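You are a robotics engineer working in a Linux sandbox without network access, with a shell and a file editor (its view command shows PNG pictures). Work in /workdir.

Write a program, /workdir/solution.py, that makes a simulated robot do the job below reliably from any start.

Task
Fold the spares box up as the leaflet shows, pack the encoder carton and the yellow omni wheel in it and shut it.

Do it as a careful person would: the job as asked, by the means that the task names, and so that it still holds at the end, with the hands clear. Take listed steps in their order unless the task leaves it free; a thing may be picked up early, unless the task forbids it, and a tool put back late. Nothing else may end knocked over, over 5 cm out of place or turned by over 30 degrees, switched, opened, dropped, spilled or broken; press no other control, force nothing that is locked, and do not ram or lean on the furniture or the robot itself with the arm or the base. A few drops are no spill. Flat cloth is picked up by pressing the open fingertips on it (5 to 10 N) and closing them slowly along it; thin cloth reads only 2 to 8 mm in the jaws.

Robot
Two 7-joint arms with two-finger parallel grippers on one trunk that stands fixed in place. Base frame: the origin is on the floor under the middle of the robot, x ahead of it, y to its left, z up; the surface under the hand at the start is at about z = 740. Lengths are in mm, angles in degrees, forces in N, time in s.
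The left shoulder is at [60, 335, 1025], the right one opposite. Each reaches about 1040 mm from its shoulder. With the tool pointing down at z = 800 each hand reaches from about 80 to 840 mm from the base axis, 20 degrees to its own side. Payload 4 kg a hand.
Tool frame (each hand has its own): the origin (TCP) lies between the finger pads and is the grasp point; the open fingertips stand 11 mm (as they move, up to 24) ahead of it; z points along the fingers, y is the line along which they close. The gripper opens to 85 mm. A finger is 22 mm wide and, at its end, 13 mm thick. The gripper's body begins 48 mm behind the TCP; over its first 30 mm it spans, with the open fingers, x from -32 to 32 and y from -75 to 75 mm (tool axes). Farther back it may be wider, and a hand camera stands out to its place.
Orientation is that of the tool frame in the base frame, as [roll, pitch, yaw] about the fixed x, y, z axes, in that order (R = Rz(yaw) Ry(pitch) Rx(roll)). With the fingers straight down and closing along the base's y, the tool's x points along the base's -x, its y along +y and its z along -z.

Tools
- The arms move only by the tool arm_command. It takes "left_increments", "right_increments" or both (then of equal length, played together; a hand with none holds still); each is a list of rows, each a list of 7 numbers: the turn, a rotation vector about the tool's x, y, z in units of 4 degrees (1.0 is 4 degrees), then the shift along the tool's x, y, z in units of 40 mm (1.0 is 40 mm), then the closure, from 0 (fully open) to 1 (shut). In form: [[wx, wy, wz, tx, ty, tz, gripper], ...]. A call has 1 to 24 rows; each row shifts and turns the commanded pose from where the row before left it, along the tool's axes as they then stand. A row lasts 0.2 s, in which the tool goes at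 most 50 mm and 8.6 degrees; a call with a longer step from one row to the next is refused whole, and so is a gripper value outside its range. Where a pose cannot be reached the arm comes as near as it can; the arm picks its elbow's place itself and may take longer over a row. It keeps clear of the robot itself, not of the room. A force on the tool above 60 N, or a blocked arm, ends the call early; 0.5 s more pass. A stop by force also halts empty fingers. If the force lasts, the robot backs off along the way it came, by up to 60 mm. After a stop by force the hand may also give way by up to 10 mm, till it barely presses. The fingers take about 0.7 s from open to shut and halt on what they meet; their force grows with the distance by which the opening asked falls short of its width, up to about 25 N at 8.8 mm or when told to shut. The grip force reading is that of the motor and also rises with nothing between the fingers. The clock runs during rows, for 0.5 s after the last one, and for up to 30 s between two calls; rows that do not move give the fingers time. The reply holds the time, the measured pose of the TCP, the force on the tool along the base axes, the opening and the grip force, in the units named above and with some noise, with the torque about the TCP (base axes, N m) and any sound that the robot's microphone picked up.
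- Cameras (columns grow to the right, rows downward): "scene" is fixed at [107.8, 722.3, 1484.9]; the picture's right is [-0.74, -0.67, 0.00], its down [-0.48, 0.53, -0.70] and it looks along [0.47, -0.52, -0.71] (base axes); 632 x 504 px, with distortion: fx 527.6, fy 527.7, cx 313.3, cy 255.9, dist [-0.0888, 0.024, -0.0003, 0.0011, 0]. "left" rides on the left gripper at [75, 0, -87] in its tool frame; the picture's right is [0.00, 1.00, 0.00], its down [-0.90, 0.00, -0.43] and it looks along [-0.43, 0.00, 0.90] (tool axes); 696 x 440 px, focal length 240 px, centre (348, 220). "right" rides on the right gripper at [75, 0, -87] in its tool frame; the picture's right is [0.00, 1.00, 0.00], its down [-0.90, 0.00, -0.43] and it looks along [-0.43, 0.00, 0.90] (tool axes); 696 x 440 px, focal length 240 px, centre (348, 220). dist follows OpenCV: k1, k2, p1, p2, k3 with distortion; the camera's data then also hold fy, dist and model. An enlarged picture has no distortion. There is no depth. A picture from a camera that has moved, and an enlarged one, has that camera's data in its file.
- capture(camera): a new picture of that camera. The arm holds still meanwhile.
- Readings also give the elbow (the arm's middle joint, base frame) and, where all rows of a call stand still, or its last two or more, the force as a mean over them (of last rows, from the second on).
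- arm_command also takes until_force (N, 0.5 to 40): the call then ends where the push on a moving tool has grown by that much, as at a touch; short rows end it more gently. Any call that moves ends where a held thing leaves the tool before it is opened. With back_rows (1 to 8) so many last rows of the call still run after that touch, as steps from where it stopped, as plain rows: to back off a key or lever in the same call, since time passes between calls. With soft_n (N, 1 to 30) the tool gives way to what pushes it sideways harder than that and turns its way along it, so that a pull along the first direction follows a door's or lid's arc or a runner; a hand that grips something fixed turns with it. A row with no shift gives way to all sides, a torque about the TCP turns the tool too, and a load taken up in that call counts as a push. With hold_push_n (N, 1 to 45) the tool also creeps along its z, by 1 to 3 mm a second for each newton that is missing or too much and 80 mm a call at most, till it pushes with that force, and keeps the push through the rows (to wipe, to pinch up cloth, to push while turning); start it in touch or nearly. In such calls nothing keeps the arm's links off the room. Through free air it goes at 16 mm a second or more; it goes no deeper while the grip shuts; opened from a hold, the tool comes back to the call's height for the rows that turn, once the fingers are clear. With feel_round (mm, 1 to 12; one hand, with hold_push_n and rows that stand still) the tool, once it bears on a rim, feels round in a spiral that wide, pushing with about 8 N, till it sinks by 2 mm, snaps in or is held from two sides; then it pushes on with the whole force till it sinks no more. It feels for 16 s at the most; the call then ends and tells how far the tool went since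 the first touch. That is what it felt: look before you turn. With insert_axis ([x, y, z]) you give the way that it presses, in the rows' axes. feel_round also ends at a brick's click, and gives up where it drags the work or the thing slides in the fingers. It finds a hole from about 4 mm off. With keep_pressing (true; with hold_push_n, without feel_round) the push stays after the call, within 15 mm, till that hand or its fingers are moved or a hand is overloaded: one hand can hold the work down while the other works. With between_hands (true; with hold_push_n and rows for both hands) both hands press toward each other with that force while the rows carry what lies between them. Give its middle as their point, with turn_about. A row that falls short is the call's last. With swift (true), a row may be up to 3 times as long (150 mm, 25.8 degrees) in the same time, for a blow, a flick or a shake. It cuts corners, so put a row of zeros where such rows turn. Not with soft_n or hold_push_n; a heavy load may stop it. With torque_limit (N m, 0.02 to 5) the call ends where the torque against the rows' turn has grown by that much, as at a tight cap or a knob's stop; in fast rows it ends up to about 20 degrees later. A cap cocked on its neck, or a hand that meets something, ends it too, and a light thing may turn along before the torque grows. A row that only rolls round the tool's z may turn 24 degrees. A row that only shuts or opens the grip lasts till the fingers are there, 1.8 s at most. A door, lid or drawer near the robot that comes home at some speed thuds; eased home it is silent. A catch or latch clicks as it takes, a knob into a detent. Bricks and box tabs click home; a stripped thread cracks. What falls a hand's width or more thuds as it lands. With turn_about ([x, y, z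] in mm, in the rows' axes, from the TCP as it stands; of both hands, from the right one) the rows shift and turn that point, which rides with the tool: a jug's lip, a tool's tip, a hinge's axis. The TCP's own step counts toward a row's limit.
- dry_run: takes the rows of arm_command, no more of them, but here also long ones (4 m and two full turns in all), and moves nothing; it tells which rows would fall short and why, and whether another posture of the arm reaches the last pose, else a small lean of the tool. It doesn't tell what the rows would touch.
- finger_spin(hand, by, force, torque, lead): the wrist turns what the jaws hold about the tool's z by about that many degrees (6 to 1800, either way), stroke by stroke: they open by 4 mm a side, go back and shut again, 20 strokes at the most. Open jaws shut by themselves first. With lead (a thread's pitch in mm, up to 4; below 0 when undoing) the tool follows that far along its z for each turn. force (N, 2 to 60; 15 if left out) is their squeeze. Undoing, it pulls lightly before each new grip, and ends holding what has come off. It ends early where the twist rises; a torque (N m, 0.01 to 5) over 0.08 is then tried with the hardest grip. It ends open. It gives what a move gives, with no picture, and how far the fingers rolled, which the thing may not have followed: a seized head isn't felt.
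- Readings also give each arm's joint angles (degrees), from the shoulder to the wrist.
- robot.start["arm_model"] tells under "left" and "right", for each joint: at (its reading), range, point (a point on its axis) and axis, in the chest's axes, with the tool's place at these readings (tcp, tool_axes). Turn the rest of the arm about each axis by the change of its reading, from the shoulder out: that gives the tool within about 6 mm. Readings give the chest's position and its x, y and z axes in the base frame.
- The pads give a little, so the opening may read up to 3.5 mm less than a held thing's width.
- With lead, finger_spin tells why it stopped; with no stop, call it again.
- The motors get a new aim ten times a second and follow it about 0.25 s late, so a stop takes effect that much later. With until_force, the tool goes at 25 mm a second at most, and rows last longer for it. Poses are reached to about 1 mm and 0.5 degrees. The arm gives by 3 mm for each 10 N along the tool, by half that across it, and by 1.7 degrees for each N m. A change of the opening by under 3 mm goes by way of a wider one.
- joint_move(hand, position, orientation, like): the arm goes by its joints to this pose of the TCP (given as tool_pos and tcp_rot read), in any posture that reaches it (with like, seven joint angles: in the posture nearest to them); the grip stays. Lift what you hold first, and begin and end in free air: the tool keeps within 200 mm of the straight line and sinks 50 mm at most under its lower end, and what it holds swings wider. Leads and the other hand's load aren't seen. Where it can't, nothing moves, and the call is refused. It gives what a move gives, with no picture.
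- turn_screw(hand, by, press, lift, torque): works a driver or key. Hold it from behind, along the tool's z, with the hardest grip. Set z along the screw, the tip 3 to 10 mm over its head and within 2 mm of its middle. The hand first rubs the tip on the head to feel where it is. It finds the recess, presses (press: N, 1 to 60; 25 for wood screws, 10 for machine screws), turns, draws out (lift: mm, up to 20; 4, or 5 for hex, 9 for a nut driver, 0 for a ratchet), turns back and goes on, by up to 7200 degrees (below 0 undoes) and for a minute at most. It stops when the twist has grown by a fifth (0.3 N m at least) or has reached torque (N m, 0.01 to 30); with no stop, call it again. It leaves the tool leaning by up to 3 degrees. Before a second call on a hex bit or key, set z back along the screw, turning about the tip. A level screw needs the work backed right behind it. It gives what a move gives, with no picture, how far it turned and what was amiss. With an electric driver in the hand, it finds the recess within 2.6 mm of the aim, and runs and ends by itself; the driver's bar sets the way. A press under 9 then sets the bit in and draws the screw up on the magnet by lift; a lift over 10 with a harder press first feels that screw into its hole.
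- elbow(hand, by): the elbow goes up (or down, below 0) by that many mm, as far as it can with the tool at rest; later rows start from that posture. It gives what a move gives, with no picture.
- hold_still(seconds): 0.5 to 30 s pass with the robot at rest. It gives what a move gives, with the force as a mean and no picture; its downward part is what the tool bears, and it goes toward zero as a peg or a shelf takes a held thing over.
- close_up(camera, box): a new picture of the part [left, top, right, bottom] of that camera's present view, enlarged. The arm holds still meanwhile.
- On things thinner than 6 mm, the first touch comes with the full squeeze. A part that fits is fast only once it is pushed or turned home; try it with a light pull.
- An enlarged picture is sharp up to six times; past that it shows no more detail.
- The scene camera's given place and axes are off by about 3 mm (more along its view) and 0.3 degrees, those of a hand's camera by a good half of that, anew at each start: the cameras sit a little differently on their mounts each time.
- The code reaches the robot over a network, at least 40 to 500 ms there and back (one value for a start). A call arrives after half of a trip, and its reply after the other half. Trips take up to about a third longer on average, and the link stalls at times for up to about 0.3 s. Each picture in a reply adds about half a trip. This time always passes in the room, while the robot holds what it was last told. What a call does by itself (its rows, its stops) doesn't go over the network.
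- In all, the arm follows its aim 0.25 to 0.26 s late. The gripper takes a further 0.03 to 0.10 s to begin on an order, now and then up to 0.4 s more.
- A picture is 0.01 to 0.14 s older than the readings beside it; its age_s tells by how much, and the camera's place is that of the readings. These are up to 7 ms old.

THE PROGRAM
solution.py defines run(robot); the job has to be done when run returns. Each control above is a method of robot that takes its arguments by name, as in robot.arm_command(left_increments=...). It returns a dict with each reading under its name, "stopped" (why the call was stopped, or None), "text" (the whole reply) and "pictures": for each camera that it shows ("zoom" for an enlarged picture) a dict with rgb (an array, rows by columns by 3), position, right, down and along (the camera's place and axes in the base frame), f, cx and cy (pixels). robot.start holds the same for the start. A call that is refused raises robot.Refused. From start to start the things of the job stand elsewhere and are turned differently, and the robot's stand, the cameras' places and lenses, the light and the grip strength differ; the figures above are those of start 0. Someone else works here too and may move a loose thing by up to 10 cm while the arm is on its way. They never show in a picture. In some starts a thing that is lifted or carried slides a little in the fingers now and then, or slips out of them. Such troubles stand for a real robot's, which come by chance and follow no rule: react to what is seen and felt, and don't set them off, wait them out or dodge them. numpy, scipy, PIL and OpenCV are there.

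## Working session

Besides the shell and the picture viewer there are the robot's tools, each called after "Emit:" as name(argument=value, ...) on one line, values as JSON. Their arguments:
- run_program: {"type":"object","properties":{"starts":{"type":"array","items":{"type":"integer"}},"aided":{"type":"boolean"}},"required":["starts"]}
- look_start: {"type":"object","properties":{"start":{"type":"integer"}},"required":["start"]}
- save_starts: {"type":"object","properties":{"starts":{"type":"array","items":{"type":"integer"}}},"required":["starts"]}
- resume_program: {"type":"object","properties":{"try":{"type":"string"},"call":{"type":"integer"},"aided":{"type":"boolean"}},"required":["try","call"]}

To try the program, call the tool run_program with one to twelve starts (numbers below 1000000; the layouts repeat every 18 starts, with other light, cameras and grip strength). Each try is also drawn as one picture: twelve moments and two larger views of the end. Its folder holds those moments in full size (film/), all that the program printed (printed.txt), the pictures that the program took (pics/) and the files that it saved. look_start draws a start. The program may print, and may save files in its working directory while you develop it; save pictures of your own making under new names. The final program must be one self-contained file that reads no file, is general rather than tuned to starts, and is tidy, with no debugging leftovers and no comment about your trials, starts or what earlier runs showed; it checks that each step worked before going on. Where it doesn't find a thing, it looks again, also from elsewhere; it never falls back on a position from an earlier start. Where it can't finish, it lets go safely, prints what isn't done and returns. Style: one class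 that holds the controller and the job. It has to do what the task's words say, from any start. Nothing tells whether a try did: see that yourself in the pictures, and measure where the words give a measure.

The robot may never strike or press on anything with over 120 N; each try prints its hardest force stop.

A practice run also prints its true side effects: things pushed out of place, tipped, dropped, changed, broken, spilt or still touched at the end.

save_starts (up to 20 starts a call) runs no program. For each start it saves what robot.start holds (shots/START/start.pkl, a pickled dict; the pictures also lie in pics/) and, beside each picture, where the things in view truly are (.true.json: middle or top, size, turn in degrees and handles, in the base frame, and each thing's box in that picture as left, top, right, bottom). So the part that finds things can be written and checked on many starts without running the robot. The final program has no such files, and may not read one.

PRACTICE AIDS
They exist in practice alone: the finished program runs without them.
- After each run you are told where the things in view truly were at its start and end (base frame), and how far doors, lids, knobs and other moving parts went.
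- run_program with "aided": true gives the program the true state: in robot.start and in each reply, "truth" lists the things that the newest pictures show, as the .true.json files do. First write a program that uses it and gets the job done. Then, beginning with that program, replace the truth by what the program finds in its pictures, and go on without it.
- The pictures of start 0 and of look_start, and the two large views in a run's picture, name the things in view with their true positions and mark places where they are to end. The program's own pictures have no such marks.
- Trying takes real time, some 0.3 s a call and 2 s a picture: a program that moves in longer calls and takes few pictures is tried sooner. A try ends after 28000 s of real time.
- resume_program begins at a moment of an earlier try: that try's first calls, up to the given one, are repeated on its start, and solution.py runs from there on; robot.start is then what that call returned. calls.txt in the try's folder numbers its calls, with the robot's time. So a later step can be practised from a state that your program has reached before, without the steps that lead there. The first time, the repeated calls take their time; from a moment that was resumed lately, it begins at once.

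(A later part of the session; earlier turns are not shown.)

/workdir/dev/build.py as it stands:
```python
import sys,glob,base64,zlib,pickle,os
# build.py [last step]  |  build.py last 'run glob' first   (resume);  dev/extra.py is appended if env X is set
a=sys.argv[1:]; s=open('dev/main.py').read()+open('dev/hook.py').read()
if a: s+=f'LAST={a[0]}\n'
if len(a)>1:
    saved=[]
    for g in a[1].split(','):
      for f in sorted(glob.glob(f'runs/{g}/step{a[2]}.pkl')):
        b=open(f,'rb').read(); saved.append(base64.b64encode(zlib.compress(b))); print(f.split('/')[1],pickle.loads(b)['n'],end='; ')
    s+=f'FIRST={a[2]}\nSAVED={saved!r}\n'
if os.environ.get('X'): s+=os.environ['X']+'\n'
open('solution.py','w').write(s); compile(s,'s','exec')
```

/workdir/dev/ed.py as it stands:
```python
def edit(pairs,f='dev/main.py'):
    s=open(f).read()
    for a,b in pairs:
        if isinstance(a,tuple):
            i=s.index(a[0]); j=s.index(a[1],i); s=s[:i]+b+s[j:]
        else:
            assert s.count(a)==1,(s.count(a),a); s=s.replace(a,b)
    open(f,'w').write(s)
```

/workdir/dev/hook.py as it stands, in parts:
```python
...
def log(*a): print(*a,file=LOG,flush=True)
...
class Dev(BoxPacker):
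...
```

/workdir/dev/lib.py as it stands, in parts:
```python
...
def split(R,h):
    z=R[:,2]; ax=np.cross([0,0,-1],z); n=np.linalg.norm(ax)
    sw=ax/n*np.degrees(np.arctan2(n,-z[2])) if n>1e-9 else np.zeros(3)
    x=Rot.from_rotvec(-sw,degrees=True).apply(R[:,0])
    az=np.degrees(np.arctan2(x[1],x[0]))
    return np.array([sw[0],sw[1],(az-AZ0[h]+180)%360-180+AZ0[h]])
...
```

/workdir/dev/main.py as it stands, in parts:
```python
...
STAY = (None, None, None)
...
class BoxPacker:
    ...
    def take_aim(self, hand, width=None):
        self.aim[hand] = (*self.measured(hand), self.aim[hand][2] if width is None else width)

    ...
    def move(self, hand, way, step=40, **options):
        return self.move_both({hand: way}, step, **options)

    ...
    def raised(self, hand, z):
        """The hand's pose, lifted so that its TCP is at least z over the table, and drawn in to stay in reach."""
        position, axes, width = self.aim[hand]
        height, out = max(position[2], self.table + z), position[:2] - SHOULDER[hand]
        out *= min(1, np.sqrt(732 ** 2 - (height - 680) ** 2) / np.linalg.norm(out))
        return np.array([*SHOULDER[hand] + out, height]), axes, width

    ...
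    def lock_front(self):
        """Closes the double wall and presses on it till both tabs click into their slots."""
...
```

```bash
cd /workdir && cat dev/hook.py; cat dev/cf.sh; ls runs/069_start71/; sed -n 100,165p runs/069_start71/forces.txt
```

```text
# ---- development hook ----
import pickle, base64, zlib, time as _time, traceback as _tb
np.set_printoptions(precision=1, suppress=True, linewidth=200)
LOG=open('log.txt','w')
def log(*a): print(*a,file=LOG,flush=True)
def short(n): return n if isinstance(n,str) else n[0][0].upper()+''.join('+-'[k<0] for k in n[1:])
def caller(): return next(f.name for f in _tb.extract_stack()[::-1] if f.name not in ('caller','call','move','move_both','together','<listcomp>'))
class Dev(BoxPacker):
    def __init__(s,robot):
        s.cam0={k:v for k,v in robot.start['pictures'].get('scene',{}).items() if k!='rgb'}; s.T={}; s.n=0; s.keep(robot.start); super().__init__(robot)
    def keep(s,r):
        for t in r.get('truth') or []:
            o=s.T.get(t['name'])
            if o and not any(k in t['name'] for k in ('spares','encoder','omni')) and np.abs(np.subtract(o['centre'],t['centre'])).max()>1.5: log('TROUBLE moved',t['name'],o['t'],s.n,o['centre'],t['centre'])
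            s.T[t['name'].replace('spares box ','')]=dict(t,t=s.n)
    def call(s,tool,**k):
        r=super().call(tool,**k); s.n+=1; s.keep(r)
        extra=[l[:150] for l in r['text'].split('\n') if l and not l.startswith(('left_','right_','time','chest','left joints','right joints','stops so far','picture'))]
        if extra and tool!='capture' and not ('left the tool' in extra[0] and not s.carrying): log('   !!',s.n,r['time'],extra)
        if tool=='arm_command':
            f={h[0]:r.get(h+'_mean force',r[h+'_wrist_force']) for h in SIDE if h+'_increments' in k}
            print(s.n,r['time'],caller(),*[f"{h} {np.round(s.box_frame()[1].T@v,1)}" for h,v in f.items()],*[r[h+'_width'] for h in SIDE if h[0] in f],*[f"hold {r[h+'_wrist_force'][2]:.0f}" for h in SIDE if s.held and s.held[0]==h],file=FLOG,flush=True)
            fn=caller()
            if fn in TRACE:
                h=[h for h in SIDE if h+'_increments' in k][0]
                for c in TRACE_CAMS:
                    c={'own':h,'other':s.other(h)}.get(c,c)
                    if c=='zoom':
                        p=s.scene_px(s.box_frame()[0]+(0,0,30)); q=s.robot.close_up(camera='scene',box=[int(x) for x in (*(p-(70,55)),*(p+(70,55)))])
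                    else: q=s.robot.capture(camera=c)
                    s.n+=1; s.keep(q)
                b=s.T['spares box']; e=s.in_box(np.array(b['centre'][:2],float))
                log('  ',s.n,fn,'F',np.round(s.box_frame()[1].T@f[h[0]],0),'w',r[h+'_width'],'tip',s.pad_tip(h,90),'box',e,' '.join(f"{short(n)}={s.true(n)['now']:.0f}" for n in TRACE[fn] if s.true(n) and s.true(n)['t']>s.n-len(TRACE_CAMS)))
        return r
    def move_both(s,ways,*a,**k):
        r=super().move_both(ways,*a,**k)
        for h in ways:
            p,R=s.measured(h); a=s.aim[h]
            print(s.n,h,caller(),int(ways[h][-1] is STAY),*np.round(p-a[0],2),*np.round(Rotation.from_matrix(R@a[1].T).as_rotvec(degrees=True),2),round(float(np.linalg.norm(r[h+'_wrist_force'])),1),file=ELOG,flush=True)
        return r
    def take_aim(s,h,width=None):
        if h in s.aim: print(s.n,h,'SYNC',0,*np.round(s.measured(h)[0]-s.aim[h][0],2),0,0,0,0,file=ELOG,flush=True)
        super().take_aim(h,width)
    def shoot(s,h):
        v=super().shoot(h); p,R=s.measured(h); a=s.aim[h]
        print(s.n,h,'SHOT',0,*np.round(p-a[0],2),*np.round(Rotation.from_matrix(R@a[1].T).as_rotvec(degrees=True),2),0,file=ELOG,flush=True); return v
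    def scene_px(s,p):
        c=s.cam0; q=np.array([c['right'],c['down'],c['along']])@(p-c['position']); return q[:2]/q[2]*c['f']+(c['cx'],c['cy'])
    def true(s,n):
        lr=lambda su:'right' if su*s.flip>0 else 'left'
        k={'front':'front wall','top':'wall top','inner':'inner wall','back':'back wall','lid':'lid','flap':'lid flap'}.get(n) or \
          {'side':'%s side','wing':'%s lid wing','ear':'%s '+('back' if n[-1]>0 else 'front')+' ear'}[n[0]]%lr(n[1])
        return s.T.get(k)
    def report(s,tag,names=()):
        out=f"{s.n} {s.readings['time']:.0f}s {tag} {s.box_pose()}"
        b=s.T.get('spares box')
        if b: out+=f" err {np.array([s.state['x']-b['centre'][0],s.state['y']-b['centre'][1],wrap(s.state['heading']-90-b['yaw'])])}"+('' if b['t']==s.n else '?')
        for n in s.bent:
            t=s.true(n); d=t and t['t']==s.n
            if n in names or (d and n[0]!='ear' and abs(t['now']-s.state[n])>7): out+=f" {short(n)}={s.state[n]:.0f}"+(f"/{t['now']:.0f}" if d else '')
        log(out)
    def measure(s,view,panels=(),poses=()):
        try: super().measure(view,panels,poses)
        finally: s.report(f'look {s.mismatch(view):.2f}',[*panels,*(poses[0] if poses else ())]); s.dump(view)
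    def shut(s):
        r=super().shut(); log(s.n,'shut',r,round(s.state['lid']),{n:s.true(n) and s.true(n)['now'] for n in ('back','lid','flap')}); return r
    def dump(s,view):
        d=s.render(view,s.state,(0,0,696,440),1); im=view['rgb'][...,::-1].copy()
        im[cv2.morphologyEx(d,cv2.MORPH_GRADIENT,np.ones((2,2)))>0]=(255,0,0); cv2.imwrite(f'fit{s.n:03d}.png',im)
        pickle.dump({k:v for k,v in vars(s).items() if k in('state','flip','bent','table_colour','table')},open(f'state{s.n:03d}.pkl','wb'))
    def find_flat(s,h): super().find_flat(h); s.report('flat')
    def calibrate(s): super().calibrate(); s.report('cal'); log('   ',np.array([s.state[k] for k in MOUNT]))
    def plan(s): w=super().plan(); log(s.n,'plan',w[0],w[len(w)//2],w[-1],f'{s.spot_cost(w[-1]):.1f}'); return w
    def find_good(s,view,name,z=0):
        f=super().find_good(view,name,z); t=s.T.get(name) or s.T.get('yellow '+name)
        if view['position'][2]<1100: log(s.n,name,f,t and (t['centre'],t['yaw']),f is not None and s.in_box(f[:2]))
        return f
    def repeat(s,step,*a,**k):
        def st(*a):
            if s.attempt: log('RETRY',step.__name__,a,s.attempt)
            try: return step(*a)
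            except Trouble as t: log('TROUBLE',s.n,step.__name__,t); raise
        super().repeat(st,*a,**k)
    def steps(s):
        def wrapped(k,f):
            def g():
                log(f'== step {k} {f.__name__} from call {s.n}')
                pickle.dump({a:v for a,v in vars(s).items() if a not in('robot','readings')},open(f'step{k}.pkl','wb')); f()
            return g
        return [(n,wrapped(k,f)) for k,(n,f) in enumerate(super().steps())][FIRST:LAST]
ELOG=open('errors.txt','w'); FLOG=open('forces.txt','w')
FIRST,LAST,SAVED=0,9,None
TRACE={}; TRACE_CAMS=['own']
def run(robot):
    d=Dev(robot)
    if SAVED and robot.start['time']>0:
        c=[pickle.loads(zlib.decompress(base64.b64decode(x))) for x in SAVED]
        vars(d).update(min(c,key=lambda v:sum(np.linalg.norm(v['aim'][h][0]-robot.start[h+'_tool_pos']) for h in SIDE)))
    elif SAVED: globals()['FIRST']=0
    d.run(); log('cpu',_time.process_time())
#!/bin/bash
# cf.sh run fn : force trace of one function per start
for d in runs/$1_start*; do echo "## $d"; grep " $2 " $d/forces.txt | awk '{$2="";$3="";$4="";print}' | tr '\n' ';' | sed 's/  */ /g; s/hold //g' | cut -c1-${3:-1100}; echo; done
calls.txt
errors.txt
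film
film.png
fit045.png
fit052.png
fit061.png
fit068.png
fit078.png
fit083.png
fit092.png
fit097.png
fit105.png
fit109.png
fit117.png
fit133.png
fit159.png
fit182.png
fit204.png
forces.txt
log.txt
pics
printed.txt
solution.py
state045.pkl
state052.pkl
state061.pkl
state068.pkl
state078.pkl
state083.pkl
state092.pkl
state097.pkl
state105.pkl
state109.pkl
state117.pkl
state133.pkl
state159.pkl
state182.pkl
state204.pkl
step0.pkl
step1.pkl
step2.pkl
step3.pkl
125 294.9 close_front r [ 3.3  8.8 -9.6] 40.9 hold 39
126 296.7 close_front r [-1.5 -9.6  4.4] 40.3 hold 38
127 299.0 close_front r [  3.7   8.7 -10.5] 40.3 hold 40
128 300.2 close_front r [-0.4 -8.7  1.1] 40.3 hold 38
129 302.5 close_front r [  2.4   9.6 -10.9] 40.3 hold 39
130 303.7 close_front r [-1.6 -7.3  0.3] 40.3 hold 38
131 306.4 close_front r [ 0.1 -0.5 -1. ] 50.0 hold 38
132 307.9 look r [-0.3  0.2 -0.8] 84.8 hold 38
134 312.6 close_front r [-0.2 -0.2 -0.4] 37.9 hold 38
135 314.6 close_front r [ 0.9 -2.1  1. ] 38.3 hold 38
136 317.5 close_front r [-1.  -2.1  0.4] 38.3 hold 37
137 319.3 close_front r [ 0.2 -2.9  3. ] 38.8 hold 38
138 320.6 close_front r [-1.5 -0.4  1.1] 38.8 hold 5
139 322.0 after_stop l [-1.7  0.6 38.3] 0.0 hold 38
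140 323.4 close_front r [ 0.9 -0.1  0.4] 37.6 hold 6
141 324.9 after_stop l [-0.7  0.1 38.5] 0.0 hold 38
142 325.9 close_front r [ 1.1 -6.9  0.7] 35.7 hold 39
143 327.7 close_front r [ 0.8  1.1 -1.3] 13.3 hold 5
144 329.2 after_stop l [ 1.2  1.8 37.4] 0.0 hold 37
145 330.7 close_front r [ 0.5 -3.7  1.5] 14.8 hold 38
146 332.0 close_front r [ 1.1 -2.6  0. ] 9.2 hold 38
147 333.0 close_front r [ 2.1 -3.6  0.1] 9.2 hold 38
148 335.3 close_front r [-6.1 -8.9 29.4] 9.2 hold 38
149 338.3 close_front r [-0.2  0.7 -0.3] 30.4 hold 37
150 339.6 lock_front r [-0.1 -0.2  1.1] 0.1 hold 37
151 340.9 lock_front r [0.1 1.  3. ] 0.1 hold 37
152 342.1 lock_front r [-1.1  1.6  5.6] 0.1 hold 38
153 343.4 lock_front r [-2.1  1.2  9. ] 0.1 hold 38
154 344.6 lock_front r [-3.3  0.3 13.7] 0.1 hold 37
155 345.9 lock_front r [-4.9 -0.4 19.2] 0.1 hold 37
156 347.1 lock_front r [-5.5 -0.  24.1] 0.1 hold 37
157 348.4 lock_front r [-7.  -0.8 29.5] 0.1 hold 36
158 350.0 look r [-0.1 -0.5  0.1] 85.3 hold 38
160 354.2 close_front r [0.5 0.5 1.4] 38.0 hold 38
161 356.3 close_front r [ 0.2 -3.6  1.8] 38.5 hold 39
162 359.1 close_front r [-0.1 -5.2  0.6] 38.7 hold 38
163 361.0 close_front r [-0.3 -6.5  5.4] 39.3 hold 39
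164 362.3 close_front r [-0.4 -0.2 -0.1] 38.5 hold 6
165 363.1 after_stop l [-0.3  1.7  2.9] 0.0 hold 3
166 364.6 after_stop l [ 0.7  2.4 35.1] 0.0 hold 35
167 366.0 close_front r [ 1.6 -2.6  3.2] 35.8 hold 36
168 368.3 close_front r [ 1.3 -3.9 -3.4] 11.8 hold 38
169 370.1 close_front r [  2.1   2.8 -10.2] 9.7 hold 37
170 371.1 close_front r [ 2.9  0.6 -8.9] 9.7 hold 37
171 373.4 close_front r [-10.   -8.2  22.1] 9.1 hold 34
172 376.0 close_front r [-0.7  0.4  0.2] 30.3 hold 36
173 377.2 lock_front r [-0.2  0.5  1.1] 0.0 hold 36
174 378.5 lock_front r [-0.9  1.   4.2] 0.0 hold 35
175 379.8 lock_front r [-1.3  1.7  5.6] 0.0 hold 34
176 381.0 lock_front r [-0.5  2.1  8.3] 0.0 hold 35
177 382.3 lock_front r [-2.4  1.6 13.6] 0.0 hold 35
178 383.5 lock_front r [-3.9  0.7 19.2] 0.0 hold 35
179 384.8 lock_front r [-5.4 -0.3 24.6] 0.0 hold 35
180 386.1 lock_front r [-7.  -1.1 30.2] 0.0 hold 36
181 387.6 look r [ 0.9 -0.3  0.7] 85.2 hold 36
183 391.6 close_front r [ 0.7 -0.4 -0.5] 38.2 hold 35
184 393.6 close_front r [ 1.3 -2.5  1.8] 38.2 hold 34
185 396.5 close_front r [-0.8 -3.1  0.3] 38.9 hold 34
186 398.3 close_front r [ 0.5 -3.1  3. ] 39.0 hold 34
187 399.7 close_front r [-1.4  0.2  0.4] 36.8 hold 7
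188 401.1 after_stop l [ 0.1  1.5 40.5] 0.0 hold 40
189 402.6 close_front r [-1.2 -5.7  4.4] 34.1 hold 40
190 404.9 close_front r [ 0.7 -6.  -0.3] 11.6 hold 41
191 406.1 close_front r [ 4.   0.2 -4.4] 9.4 hold 41
192 407.2 close_front r [ 3.4 -1.5 -2.7] 9.5 hold 41
193 409.4 close_front r [-6.  -8.5 24.2] 9.2 hold 39
```

```bash
cd /workdir && sed -n 78,101p runs/069_start71/forces.txt; python3 -c "
from PIL import Image
ims=[Image.open(f'runs/069_start71/fit{n}.png') for n in ('109','117','133','159')]
W=Image.new('RGB',(1392,880))
for i,m in enumerate(ims): W.paste(m,((i%2)*696,(i//2)*440))
W.save('/tmp/a.png')"
```

```text
100 232.8 press l [-5.   4.5 28.6] 0.0 hold 29
101 234.1 press l [-5.3  5.4 35.5] 0.0 hold 35
102 239.0 square_sides r [ 0.7  0.4 -0.7] 0.0 hold 34
103 243.4 square_sides r [ 0.4 -0.3 -0.4] 0.0 hold 34
104 245.9 look r [ 0.3 -0.3  0.5] 85.2 hold 35
106 251.4 break_crease r [-0.7 -0.1 -0.1] 85.2 hold 35
107 255.9 break_crease r [ 0.  -5.   2.7] 85.5 hold 34
108 257.7 break_crease r [-0.2 -0.9 -0.2] 84.9 hold 35
110 260.4 break_crease r [0.5 0.4 0.3] 45.3 hold 34
111 263.9 crease_front r [ 0.7 -3.7  1.9] 30.9 hold 35
112 265.6 crease_front r [1.6 2.4 0.4] 3.0 hold 34
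113 268.0 crease_front r [-0.4 -5.9  1.3] 3.0 hold 35
114 270.9 crease_front r [ 1.7 -1.5 -2.7] 3.0 hold 36
115 275.3 crease_front r [-0.1 -0.3  0. ] 29.9 hold 35
116 277.1 look r [ 0.4 -0.3  0.6] 85.3 hold 35
118 280.9 close_front r [ 0.1 -0.7  0.7] 38.3 hold 36
119 283.0 close_front r [-0.7 -3.4  2.5] 38.8 hold 34
120 285.8 close_front r [-0.7 -0.6  2.4] 38.4 hold 34
121 288.2 close_front r [ 0.1 -0.6  4.8] 38.4 hold 35
122 289.7 close_front r [ 0.1 -1.4  0.6] 36.3 hold 5
123 291.1 after_stop l [-1.5  3.1 37.4] 0.0 hold 37
124 292.7 close_front r [-0.1 -1.2  2.1] 49.1 hold 38
125 294.9 close_front r [ 3.3  8.8 -9.6] 40.9 hold 39
126 296.7 close_front r [-1.5 -9.6  4.4] 40.3 hold 38
```

View /tmp/a.png

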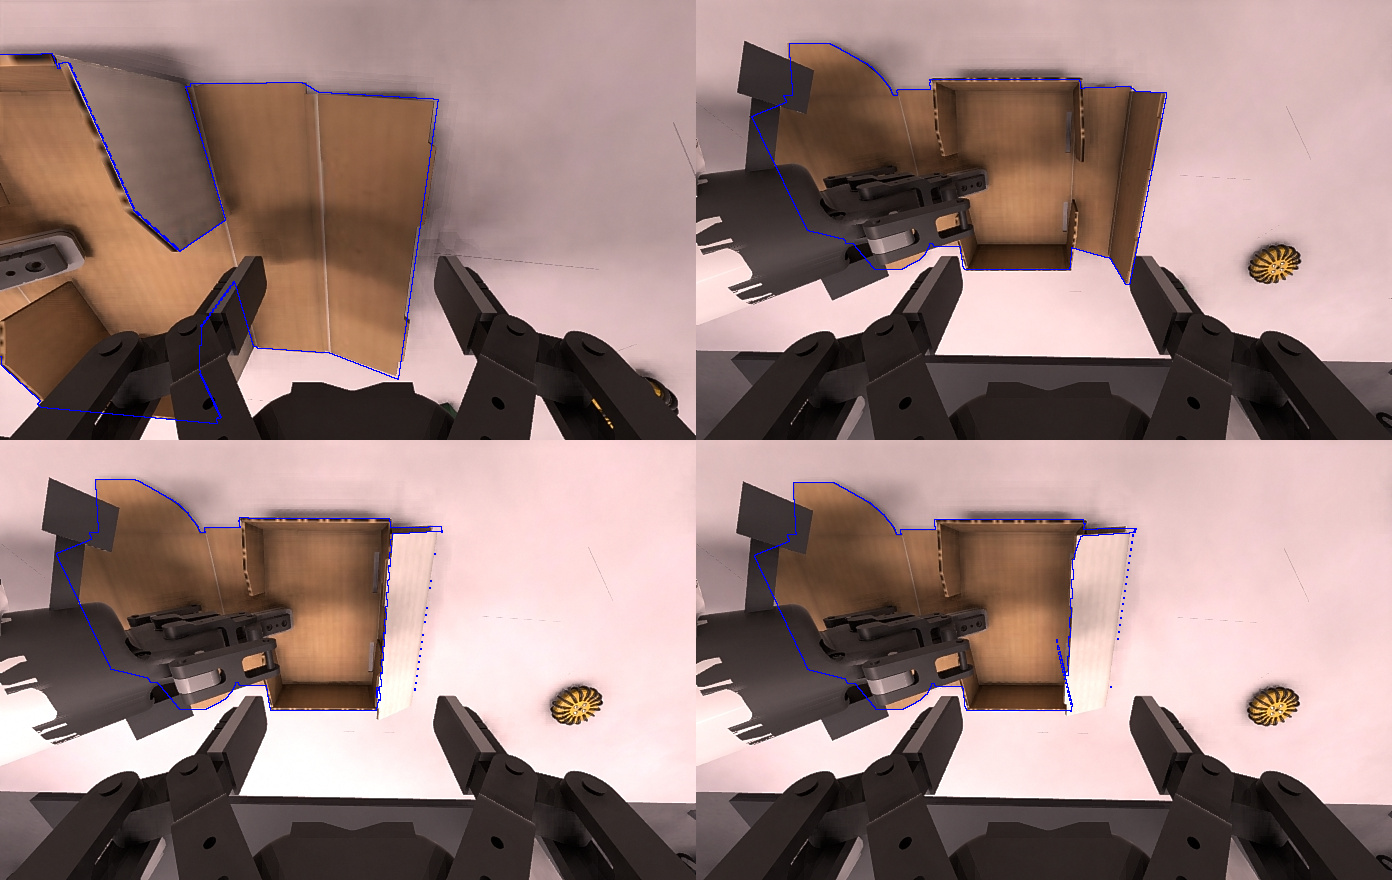

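```bash
cd /workdir && ls runs/069_start71/pics | tr '\n' ' '; cat runs/069_start71/printed.txt; sed -n 115,136p runs/069_start71/calls.txt; python3 -c "
from PIL import Image
import glob
fs=sorted(glob.glob('runs/069_start71/pics/*right.png'))[-5:]
print(fs)
W=Image.new('RGB',(1500,1400))
for i,f in enumerate(fs[:4]): W.paste(Image.open(f).crop((220,50,500,310)).resize((750,700),Image.LANCZOS),((i%2)*750,(i//2)*700))
W.save('/tmp/a.png')"
```

```text
000_left.json 000_left.png 000_right.json 000_right.png 000_scene.json 000_scene.png 008_left.json 008_left.png 009_right.json 009_right.png 012_left.json 012_left.png 013_right.json 013_right.png 017_left.json 017_left.png 025_left.json 025_left.png 029_left.json 029_left.png 042_left.json 042_left.png 044_left.json 044_left.png 046_right.json 046_right.png 048_left.json 048_left.png 049_right.json 049_right.png 059_right.json 059_right.png 068_right.json 068_right.png 079_right.json 079_right.png 088_right.json 088_right.png 100_right.json 100_right.png 106_right.json 106_right.png 117_left.json 117_left.png 123_left.json 123_left.png 132_right.json 132_right.png 137_right.json 137_right.png 146_right.json 146_right.png 164_right.json 164_right.png 192_right.json 192_right.png 217_right.json 217_right.png 241_right.json 241_right.png Stopped: it does not stay as it should. Not done: locking the front wall, folding the wings and the flap, raising the back wall, packing the carton, packing the wheel, shutting the box.
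115 275.3 s arm_command
116 277.1 s arm_command
117 277.2 s capture
118 280.9 s arm_command
119 283.0 s arm_command
120 285.8 s arm_command
121 288.2 s arm_command
122 289.7 s arm_command
123 291.1 s arm_command
124 292.7 s arm_command
125 294.9 s arm_command
126 296.7 s arm_command
127 299.0 s arm_command
128 300.2 s arm_command
129 302.5 s arm_command
130 303.7 s arm_command
131 306.4 s arm_command
132 307.9 s arm_command
133 308.1 s capture
134 312.6 s arm_command
135 314.6 s arm_command
136 317.5 s arm_command
['runs/069_start71/pics/146_right.png', 'runs/069_start71/pics/164_right.png', 'runs/069_start71/pics/192_right.png', 'runs/069_start71/pics/217_right.png', 'runs/069_start71/pics/241_right.png']
```

View /tmp/a.png

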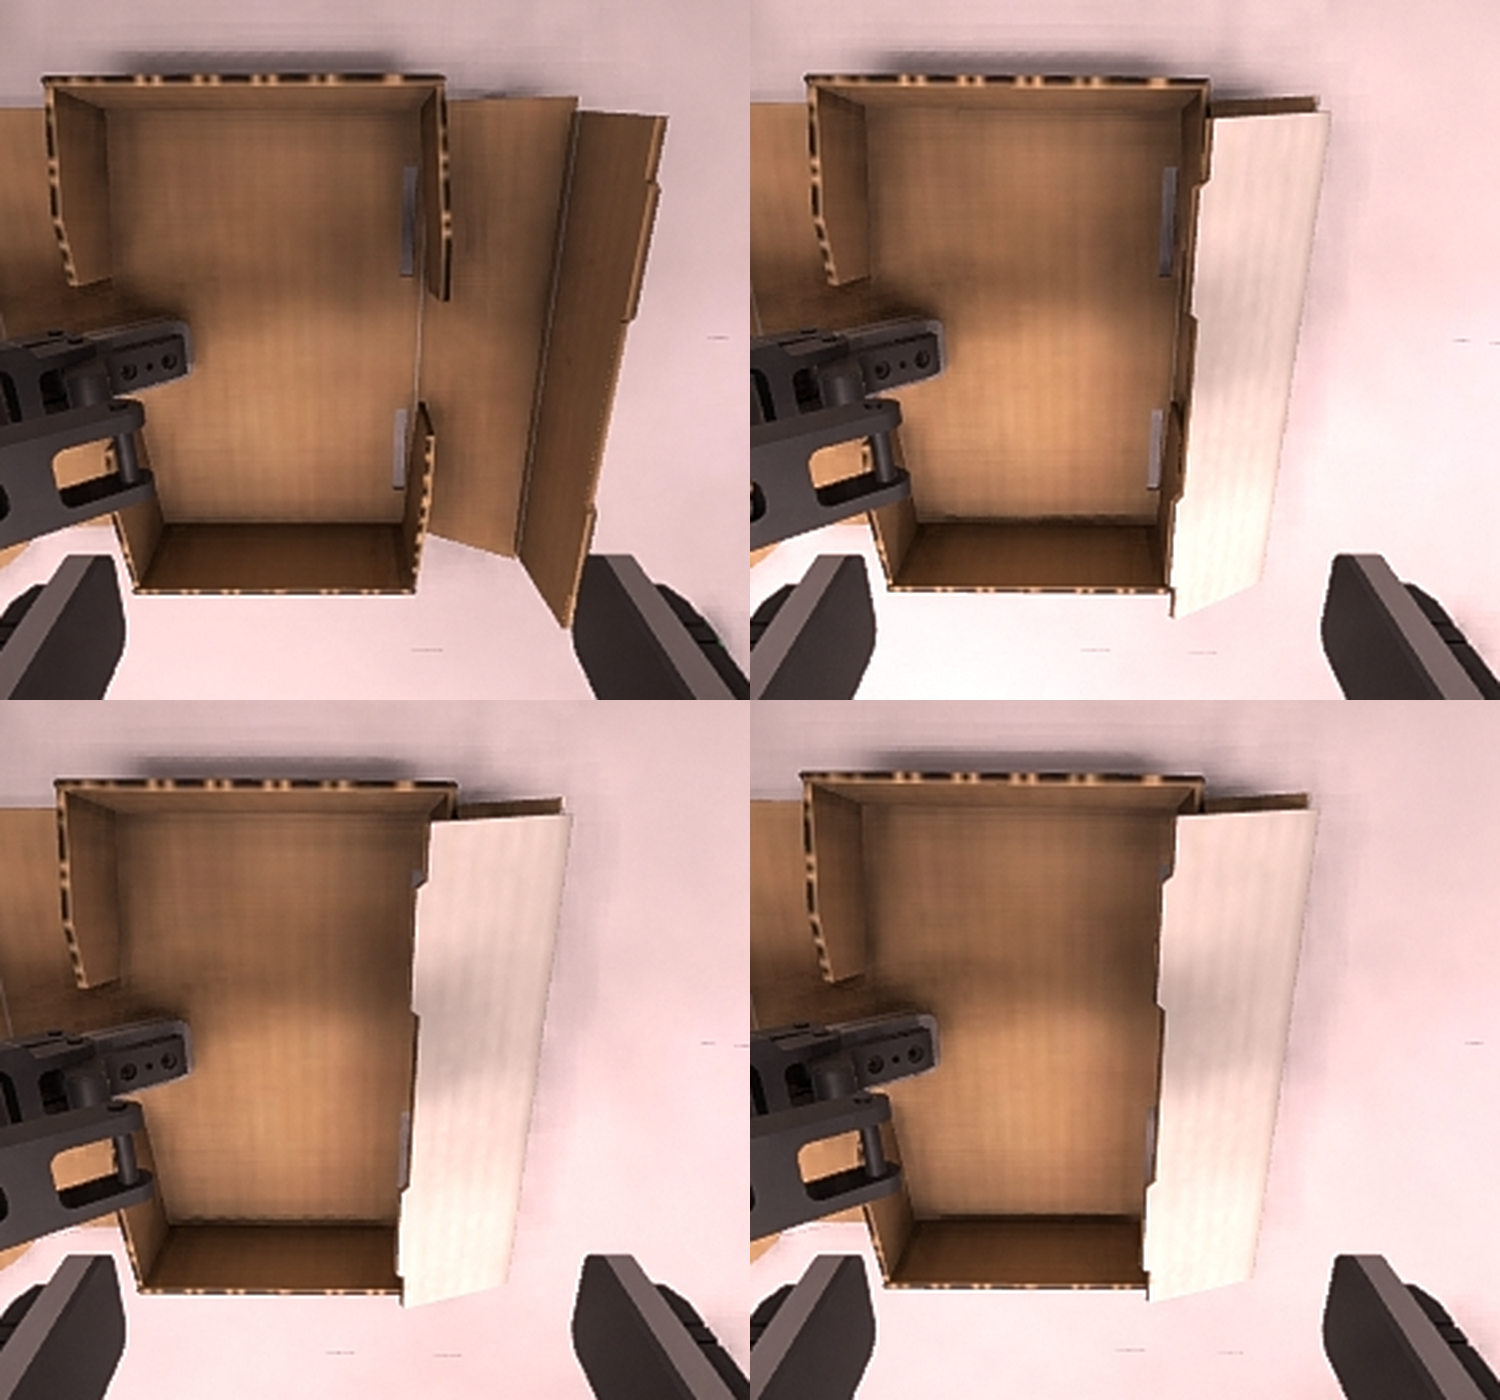

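```bash
cd /workdir && for d in runs/06[4-9]_start*; do echo -n "${d#runs/}: "; awk '/ close_front / || (/ after_stop / && f) {f=1; if ($3=="after_stop") printf "STOP "; else {s=$0; sub(/.*\] /,"",s); sub(/ hold.*/,"",s); printf "%s ", s}} / lock_front / {printf "L "} / look /{if(f) {printf "| "; f=0}}' $d/forces.txt | cut -c1-200; echo; done; grep -h "left the tool" runs/069_start71/* 2>/dev/null | head -3
```

```text
064_start49: 
064_start50: 37.9 38.4 38.4 40.5 37.3 19.0 10.9 9.5 9.9 9.1 30.0 | 

064_start51: 38.5 39.0 39.0 39.0 35.8 STOP 35.8 18.0 9.1 9.6 9.4 30.4 | 

064_start52: 38.0 38.4 38.4 38.4 35.9 STOP 35.9 17.1 10.9 10.0 10.0 9.0 29.5 | 

064_start53: 38.4 39.0 38.4 38.9 35.9 STOP 36.7 19.7 9.1 9.1 9.1 29.6 | 

064_start54: 38.5 39.0 39.0 39.0 36.0 STOP 35.7 18.8 9.9 9.9 9.9 29.6 | 

064_start57: 37.8 38.5 38.5 38.9 35.6 STOP 36.2 18.9 9.2 9.4 9.2 29.7 | 

064_start60: 
064_start61: 37.9 38.6 37.8 39.5 35.8 STOP 35.7 18.8 9.6 9.6 9.6 30.0 | 

064_start64: 
065_start49: 37.6 38.2 38.2 38.7 35.3 STOP 35.7 17.4 9.2 9.6 9.6 29.6 | 

065_start55: 38.1 38.7 38.7 38.7 36.9 17.1 10.9 9.6 10.4 9.1 29.5 | 

065_start56: 37.7 38.5 37.8 38.0 36.8 18.8 9.4 9.4 9.3 29.9 | 

065_start58: 37.9 38.0 37.5 39.1 36.3 STOP 35.9 19.0 9.7 10.0 9.7 30.3 | 

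065_start59: 38.3 38.6 38.6 38.6 35.5 16.5 9.8 9.8 9.1 30.1 | 

065_start60: 37.9 38.6 38.6 39.6 39.5 STOP 35.9 STOP 36.7 19.6 9.6 9.6 9.0 30.2 | 

065_start62: 37.9 38.0 38.0 39.4 35.3 STOP 36.0 19.1 9.5 9.5 9.5 30.4 | 

065_start64: 38.0 38.6 38.1 38.1 36.5 18.8 10.8 9.6 10.1 9.4 29.6 | 

066_start66: 38.6 38.6 38.6 38.6 36.4 STOP 36.4 15.8 10.0 10.0 9.4 30.5 | 

066_start69: 37.9 38.2 38.2 39.3 38.9 STOP 35.7 STOP 35.7 19.0 9.6 9.2 9.2 29.7 | 

066_start70: 37.4 37.6 37.6 39.4 36.4 19.2 9.4 9.4 9.3 29.4 | 

066_start71: 37.6 38.1 38.1 38.8 38.8 STOP 35.7 STOP 35.8 17.4 9.6 9.1 9.1 30.5 | 

067_start66: 38.4 39.2 38.5 36.1 36.1 17.4 9.9 9.9 9.1 30.6 | 

067_start69: 38.3 38.8 38.8 38.3 37.5 STOP 36.9 19.2 9.0 9.5 9.1 30.1 | 

067_start70: 37.6 38.3 37.5 38.1 36.2 17.8 9.7 10.1 9.7 29.5 | 

067_start71: 38.4 38.6 38.6 37.1 37.1 STOP 36.4 STOP 34.1 14.2 STOP 14.9 8.9 8.9 8.9 29.4 | 

068_start66: 38.4 38.8 38.8 38.8 33.9 STOP 35.5 STOP 36.0 17.4 9.3 9.3 9.3 30.3 | 

068_start69: 38.3 37.9 37.6 38.8 37.8 STOP 36.7 STOP 36.7 19.3 9.6 9.6 9.6 29.8 | 

068_start70: 37.9 38.0 38.0 39.3 36.6 20.0 9.5 9.5 9.3 29.7 | 

068_start71: 38.1 38.6 38.6 38.8 36.5 STOP 36.5 17.3 9.8 9.8 9.3 30.3 | 

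069_start69: 38.1 38.2 38.1 38.7 35.9 STOP 35.9 18.9 9.4 9.4 9.4 29.6 | 

069_start70: 38.0 38.2 38.2 39.2 36.3 18.9 9.4 9.3 9.3 29.6 | 

069_start71: 38.3 38.8 38.4 38.4 36.3 STOP 49.1 40.9 40.3 40.3 40.3 40.3 40.3 50.0 | 37.9 38.3 38.3 38.8 38.8 STOP 37.6 STOP 35.7 13.3 STOP 14.8 9.2 9.2 9.2 30.4 L L L L L L L L | 38.0 38.5 38.7 39.3 38.5 STOP STO

            lost = 'left the tool' in why
        if extra and tool!='capture' and not ('left the tool' in extra[0] and not s.carrying): log('   !!',s.n,r['time'],extra)
```

```bash
cd /workdir && grep -E "^12[0-6] " runs/069_start71/errors.txt; ls runs/069_start71/film; grep -h "left the tool" runs/0[2-5]*/log.txt runs/0[2-5]*/printed.txt 2>/dev/null | cut -c1-300 | sort | uniq -c | sort -rn | head -5; python3 -c "
a=1-38/85;b=1-35/85;c=1-32/85
print((b-a)*85,(c-b)*85,85*(1-a)-85*(1-b),0.085*(1-a)-0.085*(1-b),0.085*(1-b)-0.085*(1-c))"; sh dev/cf.sh 065 close_front | sed 's/.*\(;[^;]*;[^;]*;[^;]*;[^;]*;\)$/\1/' 
```

```text
120 right close_front 1 0.43 0.77 2.24 0.1 0.1 -0.17 3.7
121 right close_front 1 1.33 1.07 2.74 0.3 0.11 -0.37 3.9
122 left SYNC 0 2.14 -1.66 17.8 0 0 0 0
122 right SYNC 0 1.71 -0.93 9.79 0 0 0 0
123 left after_stop 1 2.24 -1.46 15.6 -0.97 -0.73 -0.23 37.6
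124 right close_front 0 0.81 -0.63 -0.11 -0.49 -0.32 -0.17 2.4
124 right close_front 1 0.81 -0.63 -0.11 -0.49 -0.32 -0.17 2.4
125 right close_front 1 0.29 5.87 -3.62 -0.09 -0.3 -0.37 12.9
126 right close_front 0 0.53 -5.53 1.09 -0.99 -0.23 -0.27 10.6
00_0s.png
01_31s.png
02_59s.png
03_80s.png
04_108s.png
05_132s.png
06_170s.png
07_201s.png
08_256s.png
09_303s.png
10_376s.png
11_438s.png
      1    !! 86.3 ['stopped in row 2 (right hand): the held thing left the tool; the commanded pose is now the measured one']
      1    !! 61 144.1 ['stopped in row 3 (left hand): the held thing left the tool; the commanded pose is now the measured one']
      1    !! 52.7 ['stopped in row 2 (right hand): the held thing left the tool; the commanded pose is now the measured one']
      1    !! 52 127.7 ['stopped in row 3 (right hand): the held thing left the tool; the commanded pose is now the measured one']
      1    !! 47 112.8 ['stopped in row 3 (left hand): the held thing left the tool; the commanded pose is now the measured one']
2.9999999999999987 2.9999999999999987 3.0 0.0029999999999999957 0.0030000000000000027
## runs/065_start49
;151 [ 3.7 2.7 -8.8] 9.2 36;152 [ 3.9 1.7 -7. ] 9.6 35;153 [-4.4 -7.5 23.4] 9.6 33;154 [ 0.8 -0.9 -0.6] 29.6 35;

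## runs/065_start55
;186 [ 1.4 7.2 -15.3] 9.6 33;187 [ -2.4 -2.6 -10.5] 10.4 34;188 [ -7.4 -11.9 19.7] 9.1 30;189 [ 0.6 0.1 -0.9] 29.5 32;

## runs/065_start56
;157 [ 2.6 6.2 -8.6] 9.4 34;158 [ 1.2 4.9 -8.3] 9.4 35;159 [-5.5 -2. 22.2] 9.3 33;160 [0.7 0.7 0.1] 29.9 34;

## runs/065_start58
;140 [ 4.2 3.7 -7.3] 9.7 33;141 [ 3.6 2. -6.5] 10.0 32;142 [-4.5 -5.1 22.7] 9.7 32;143 [-1.1 -0.7 -0.1] 30.3 31;

## runs/065_start59
;160 [ 1.4 4.5 -10.9] 9.8 34;161 [ 1.1 1.8 -10. ] 9.8 33;162 [-7.9 -7.2 22.1] 9.1 32;163 [-0.3 -0.1 0. ] 30.1 33;

## runs/065_start60
;195 [ 4.2 -0.7 -5.2] 9.6 37;196 [ 4.1 -3.3 -4.8] 9.6 37;197 [-4. -9.5 23.5] 9.0 36;198 [ 0.8 -0.1 -0.3] 30.2 37;

## runs/065_start62
;159 [ 4.6 -0. -5.7] 9.5 32;160 [ 3.3 -1. -5.2] 9.5 31;161 [-4.7 -8.8 23.4] 9.5 31;162 [ 0.1 -0.1 -0.7] 30.4 32;

## runs/065_start64
;128 [ 2.4 9.3 -11.8] 9.6 32;129 [-0.4 -3.5 -7.3] 10.1 33;130 [ -7.3 -10.2 21.8] 9.4 31;131 [ 0.3 -0.8 0.2] 29.6 32;
```

```bash
cd /workdir && cat > solution.py <<'E'
def run(robot):
    def go(ws,dz=0):
        r=robot.arm_command(right_increments=[[0,0,0,0,0,dz,1-w/85] for w in ws]); return r
    t=go([38]*5)['time']
    for ws,dz in (([38],0),([38],0),([36.5],0),([36.5],0),([30],0),([38],0),([35],0),([38],0),([34.4],0),([38],0),([38],.1),([36.5],-.1),([36.5],.1),([35],-.1),([33.5],.1),([32],-.1),([31.8],.1),([33],-.1),([38],.1),([35],-.1),([38],.1),([36,34,32],-.1),([32,32,32],.1)):
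        r=go(ws,dz); print(ws,dz,round(r['time']-t,2),r['right_width'],[l for l in r['text'].split('\n') if not l.startswith(('left','right','time','chest'))]); t=r['time']
E
```

```text
(no output)
```

Emit:
run_program(starts=[0], aided=true)

```text
start 0: the program ran to its end; ended at 31 s after 24 calls; force stops 0; side effects: none; picture: runs/070_start0/film.png
truly, at the start (base frame, mm): spares box middle [445.0, 248.0, 741.0], turned -153.0 degrees; encoder carton middle [499.0, 479.0, 749.0], turned -24.0 degrees; spares box inside top [446.0, 246.0, 743.0], turned -153.0 degrees; yellow omni wheel middle [499.0, -100.0, 748.0], turned -42.0 degrees; spares box right lid wing middle [434.0, 64.0, 741.0], turned to 0.0 degrees (shut 90.0, open 0.0); spares box right back ear middle [388.0, 129.0, 741.0], turned to 0.0 degrees (shut 90.0, open 0.0); spares box left front ear middle [501.0, 369.0, 741.0], turned to -0.0 degrees (shut 90.0, open 0.0); spares box lid middle [516.0, 110.0, 741.0], turned to -0.0 degrees (shut 90.0, open 0.0); spares box lid flap middle [549.0, 47.0, 741.0], turned to 0.0 degrees (shut 90.0, open 0.0); spares box right side middle [352.0, 200.0, 741.0], turned to -0.0 degrees (shut 90.0, open 0.0); spares box back wall middle [482.0, 176.0, 741.0], turned to -0.0 degrees (shut 90.0, open 0.0); spares box inner wall middle [384.0, 367.0, 741.0], turned to 0.0 degrees (shut 90.0, open 0.0); spares box wall top middle [396.0, 343.0, 741.0], turned to -0.0 degrees (shut 90.0, open 0.0); spares box left side middle [539.0, 296.0, 741.0], turned to -0.0 degrees (shut 90.0, open 0.0); orange ball middle [488.0, -210.0, 765.0], turned 71.0 degrees; spares box front wall middle [408.0, 319.0, 741.0], turned to -0.0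 degrees (shut 90.0, open 0.0)
truly, at the end (base frame, mm): spares box middle [445.0, 248.0, 741.0], turned -153.0 degrees; encoder carton middle [499.0, 479.0, 749.0], turned -24.0 degrees; spares box inside top [446.0, 246.0, 743.0], turned -153.0 degrees; yellow omni wheel middle [499.0, -100.0, 748.0], turned -42.0 degrees; spares box right lid wing middle [434.0, 64.0, 741.0], turned to 0.0 degrees (shut 90.0, open 0.0); spares box right back ear middle [388.0, 129.0, 741.0], turned to 0.0 degrees (shut 90.0, open 0.0); spares box left front ear middle [501.0, 369.0, 741.0], turned to -0.0 degrees (shut 90.0, open 0.0); spares box lid middle [516.0, 110.0, 741.0], turned to -0.0 degrees (shut 90.0, open 0.0); spares box lid flap middle [549.0, 47.0, 741.0], turned to 0.0 degrees (shut 90.0, open 0.0); spares box right side middle [352.0, 200.0, 741.0], turned to -0.0 degrees (shut 90.0, open 0.0); spares box back wall middle [482.0, 176.0, 741.0], turned to -0.0 degrees (shut 90.0, open 0.0); spares box inner wall middle [384.0, 367.0, 741.0], turned to 0.0 degrees (shut 90.0, open 0.0); spares box wall top middle [396.0, 343.0, 741.0], turned to -0.0 degrees (shut 90.0, open 0.0); orange ball middle [488.0, -210.0, 765.0], turned 71.0 degrees; spares box left side middle [539.0, 296.0, 741.0], turned to -0.0 degrees (shut 90.0, open 0.0); spares box front wall middle [408.0, 319.0, 741.0], turned to -0.0 degrees (shut 90.0, open 0.0)
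truly, parts that move: spares box right lid wing turns from 90 (shut) to 0 (open) degrees: 0 at the start, 0 to 0 on the way, 0 at the end; spares box right back ear turns from 90 (shut) to 0 (open) degrees: 0 at the start, 0 to 0 on the way, 0 at the end; spares box left front ear turns from 90 (shut) to 0 (open) degrees: -0 at the start, -0 to -0 on the way, -0 at the end; spares box lid turns from 90 (shut) to 0 (open) degrees: -0 at the start, -0 to -0 on the way, -0 at the end; spares box lid flap turns from 90 (shut) to 0 (open) degrees: 0 at the start, 0 to 0 on the way, 0 at the end; spares box right side turns from 90 (shut) to 0 (open) degrees: -0 at the start, -0 to -0 on the way, -0 at the end; spares box back wall turns from 90 (shut) to 0 (open) degrees: -0 at the start, -0 to -0 on the way, -0 at the end; spares box inner wall turns from 90 (shut) to 0 (open) degrees: 0 at the start, 0 to 0 on the way, 0 at the end
[38] 0 1.0 38.0 []
[38] 0 1.0 38.0 []
[36.5] 0 1.5 36.9 []
[36.5] 0 0.9 36.9 []
[30] 0 1.2 29.9 []
[38] 0 1.2 37.8 []
[35] 0 1.4 34.6 []
[38] 0 1.5 37.8 []
[34.4] 0 1.4 34.9 []
[38] 0 1.0 38.0 []
[38] 0.1 1.0 38.0 []
[36.5] -0.1 1.4 37.0 []
[36.5] 0.1 1.0 37.0 []
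[35] -0.1 1.5 35.5 []
[33.5] 0.1 1.4 33.5 []
[32] -0.1 1.5 32.3 []
[31.8] 0.1 1.0 32.3 []
[33] -0.1 0.9 32.3 []
[38] 0.1 1.5 38.5 []
[35] -0.1 1.0 35.5 []
[38] 0.1 1.4 38.5 []
[36, 34, 32] -0.1 1.9 32.4 []
[32, 32, 32] 0.1 1.4 32.4 []
```

```bash
cd /workdir && cp dev/main.py dev/main_069.py && cat > /tmp/e.py <<'E'
import sys; sys.path.insert(0,'dev')
from ed import edit
edit([(("    def close_front(self):","    def lock_front(self):"),'''    def roll_inner_wall(self):
        """One finger backs the front wall while the other rolls the inner wall down against it."""
        hand, fork = self.front_hand, self.fork
        self.move(hand, [fork(-150, 110, 38, 30), fork(-150, 39, 38, 45), fork(-115, 39, 38, 45)])
        self.move(hand, [fork(-61, 39, 38, 45), STAY], 10)
        self.move(hand, [fork(-61, 39, 38, lean) for lean in range(40, -1, -5)] + [STAY] * 2)
        self.move(hand, [fork(-61, 30, 38), fork(-60, 5, 34)] + [STAY] * 2, 5)
        for _ in range(3):
            # a squeeze on the end of a wall that has sprung up between the fingers would spoil its creases
            if self.readings[hand + '_width'] > 41:
                break
            # the fingers rise as they close, or their friction would wedge the tabs on the floor
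            self.move(hand, [fork(-59.5, z, width) for z, width in ((4.5, 30), (6, 26), (9, 22), (12, 18), (14, 14))]
                      + [STAY] * 3)
            if self.readings[hand + '_width'] < 23:
                return True
            self.move(hand, [fork(-59.5, z, 34) for z in (14, 14, 4.5)])
        return False

    def close_front(self):
        """Squeezes the double wall shut and drags its inner face down, harder at each attempt."""
        hand, fork = self.front_hand, self.fork
        closed = self.roll_inner_wall()
        if closed:
            # where the grip alone is too weak for the last bit, the arm pulls too
            for pull in (0, 5, 10, 15, 19):
                self.move(hand, [fork(-56.5 - pull, 15, 0), STAY, STAY])
                if self.readings[hand + '_width'] < 10.5:
                    break
            self.move(hand, [fork(-58 - 4 * self.attempt, 15, 5 if self.attempt < 2 else 0), STAY])
            self.move(hand, [STAY] * 8, hold_push_n=min(40 + 5 * self.attempt, 45))
            self.take_aim(hand)
        self.move(hand, [(None, None, 30 if closed else 60), STAY, STAY, self.raised(hand, 125)[:2] + (None,)], 30)
        self.take_aim(hand)
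        return closed

''')])
E
python3 /tmp/e.py; sed -n '/def roll_inner_wall/,/def fold_wing/p' dev/main.py | head -60; cat > dev/x_jam.py <<'E'
_roll=Dev.roll_inner_wall
def _jam(s):
    if getattr(s,'jammed',0): return _roll(s)
    s.jammed=1; hand, fork = s.front_hand, s.fork
    s.move(hand, [fork(-150, 110, 38, 30), fork(-150, 39, 38, 45), fork(-115, 39, 38, 45)])
    s.move(hand, [fork(-61, 39, 38, 45), STAY], 10)
    s.move(hand, [fork(-61, 39, 38, lean) for lean in range(40, -1, -5)] + [STAY] * 2)
    s.move(hand, [fork(-61, 16, 38)] + [STAY] * 2, 5)
    s.move(hand, [fork(-68, 16, 53)] + [STAY] * 2, 5)
    s.move(hand, [fork(-60, 5, 35)] + [STAY] * 2, 5)
    log('JAM width',s.readings[hand+'_width'])
    if JAM_SQUEEZE(s):
      for _ in range(2):
        s.move(hand, [fork(-59.5, z, width) for z, width in ((4.5, 32), (6, 28), (8, 24), (11, 20), (14, 14))] + [STAY] * 3)
        log('JAM squeezed',s.readings[hand+'_width'])
        s.move(hand, [fork(-59.5, z, 35) for z in (14, 14, 4.5)])
    return False
Dev.roll_inner_wall=_jam
JAM_SQUEEZE=lambda s: s.readings['time']>0 and int(abs(s.cam0['position'][0])*10)%3>0
E
X="$(cat dev/x_jam.py)" python3 dev/build.py 4
```

```text
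    def roll_inner_wall(self):
        """One finger backs the front wall while the other rolls the inner wall down against it."""
        hand, fork = self.front_hand, self.fork
        self.move(hand, [fork(-150, 110, 38, 30), fork(-150, 39, 38, 45), fork(-115, 39, 38, 45)])
        self.move(hand, [fork(-61, 39, 38, 45), STAY], 10)
        self.move(hand, [fork(-61, 39, 38, lean) for lean in range(40, -1, -5)] + [STAY] * 2)
        self.move(hand, [fork(-61, 30, 38), fork(-60, 5, 34)] + [STAY] * 2, 5)
        for _ in range(3):
            # a squeeze on the end of a wall that has sprung up between the fingers would spoil its creases
            if self.readings[hand + '_width'] > 41:
                break
            # the fingers rise as they close, or their friction would wedge the tabs on the floor
            self.move(hand, [fork(-59.5, z, width) for z, width in ((4.5, 30), (6, 26), (9, 22), (12, 18), (14, 14))]
                      + [STAY] * 3)
            if self.readings[hand + '_width'] < 23:
                return True
            self.move(hand, [fork(-59.5, z, 34) for z in (14, 14, 4.5)])
        return False

    def close_front(self):
        """Squeezes the double wall shut and drags its inner face down, harder at each attempt."""
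        hand, fork = self.front_hand, self.fork
        closed = self.roll_inner_wall()
        if closed:
            # where the grip alone is too weak for the last bit, the arm pulls too
            for pull in (0, 5, 10, 15, 19):
                self.move(hand, [fork(-56.5 - pull, 15, 0), STAY, STAY])
                if self.readings[hand + '_width'] < 10.5:
                    break
            self.move(hand, [fork(-58 - 4 * self.attempt, 15, 5 if self.attempt < 2 else 0), STAY])
            self.move(hand, [STAY] * 8, hold_push_n=min(40 + 5 * self.attempt, 45))
            self.take_aim(hand)
        self.move(hand, [(None, None, 30 if closed else 60), STAY, STAY, self.raised(hand, 125)[:2] + (None,)], 30)
        self.take_aim(hand)
        return closed

    def lock_front(self):
        """Closes the double wall and presses on it till both tabs click into their slots."""
        hand = self.front_hand
        self.hold_tray()
        if self.clicks < 2 and self.close_front() and self.clicks < 2:
            self.move(hand, [self.pose((0, -51, z), 0) for z in (80, 80, 56)])
            for z in range(50, 31, -3):
                if self.clicks < 2:
                    self.move(hand, [self.pose((0, -51, z), 0), STAY, STAY])
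        if self.clicks < 2:
            self.look_at_front()
            return False
        self.state.update(LOCKED)
        self.bent = [name for name in self.bent if name not in LOCKED]
        self.look(hand, 70, -30)
        return True

    def fold_wing(self, su):
```

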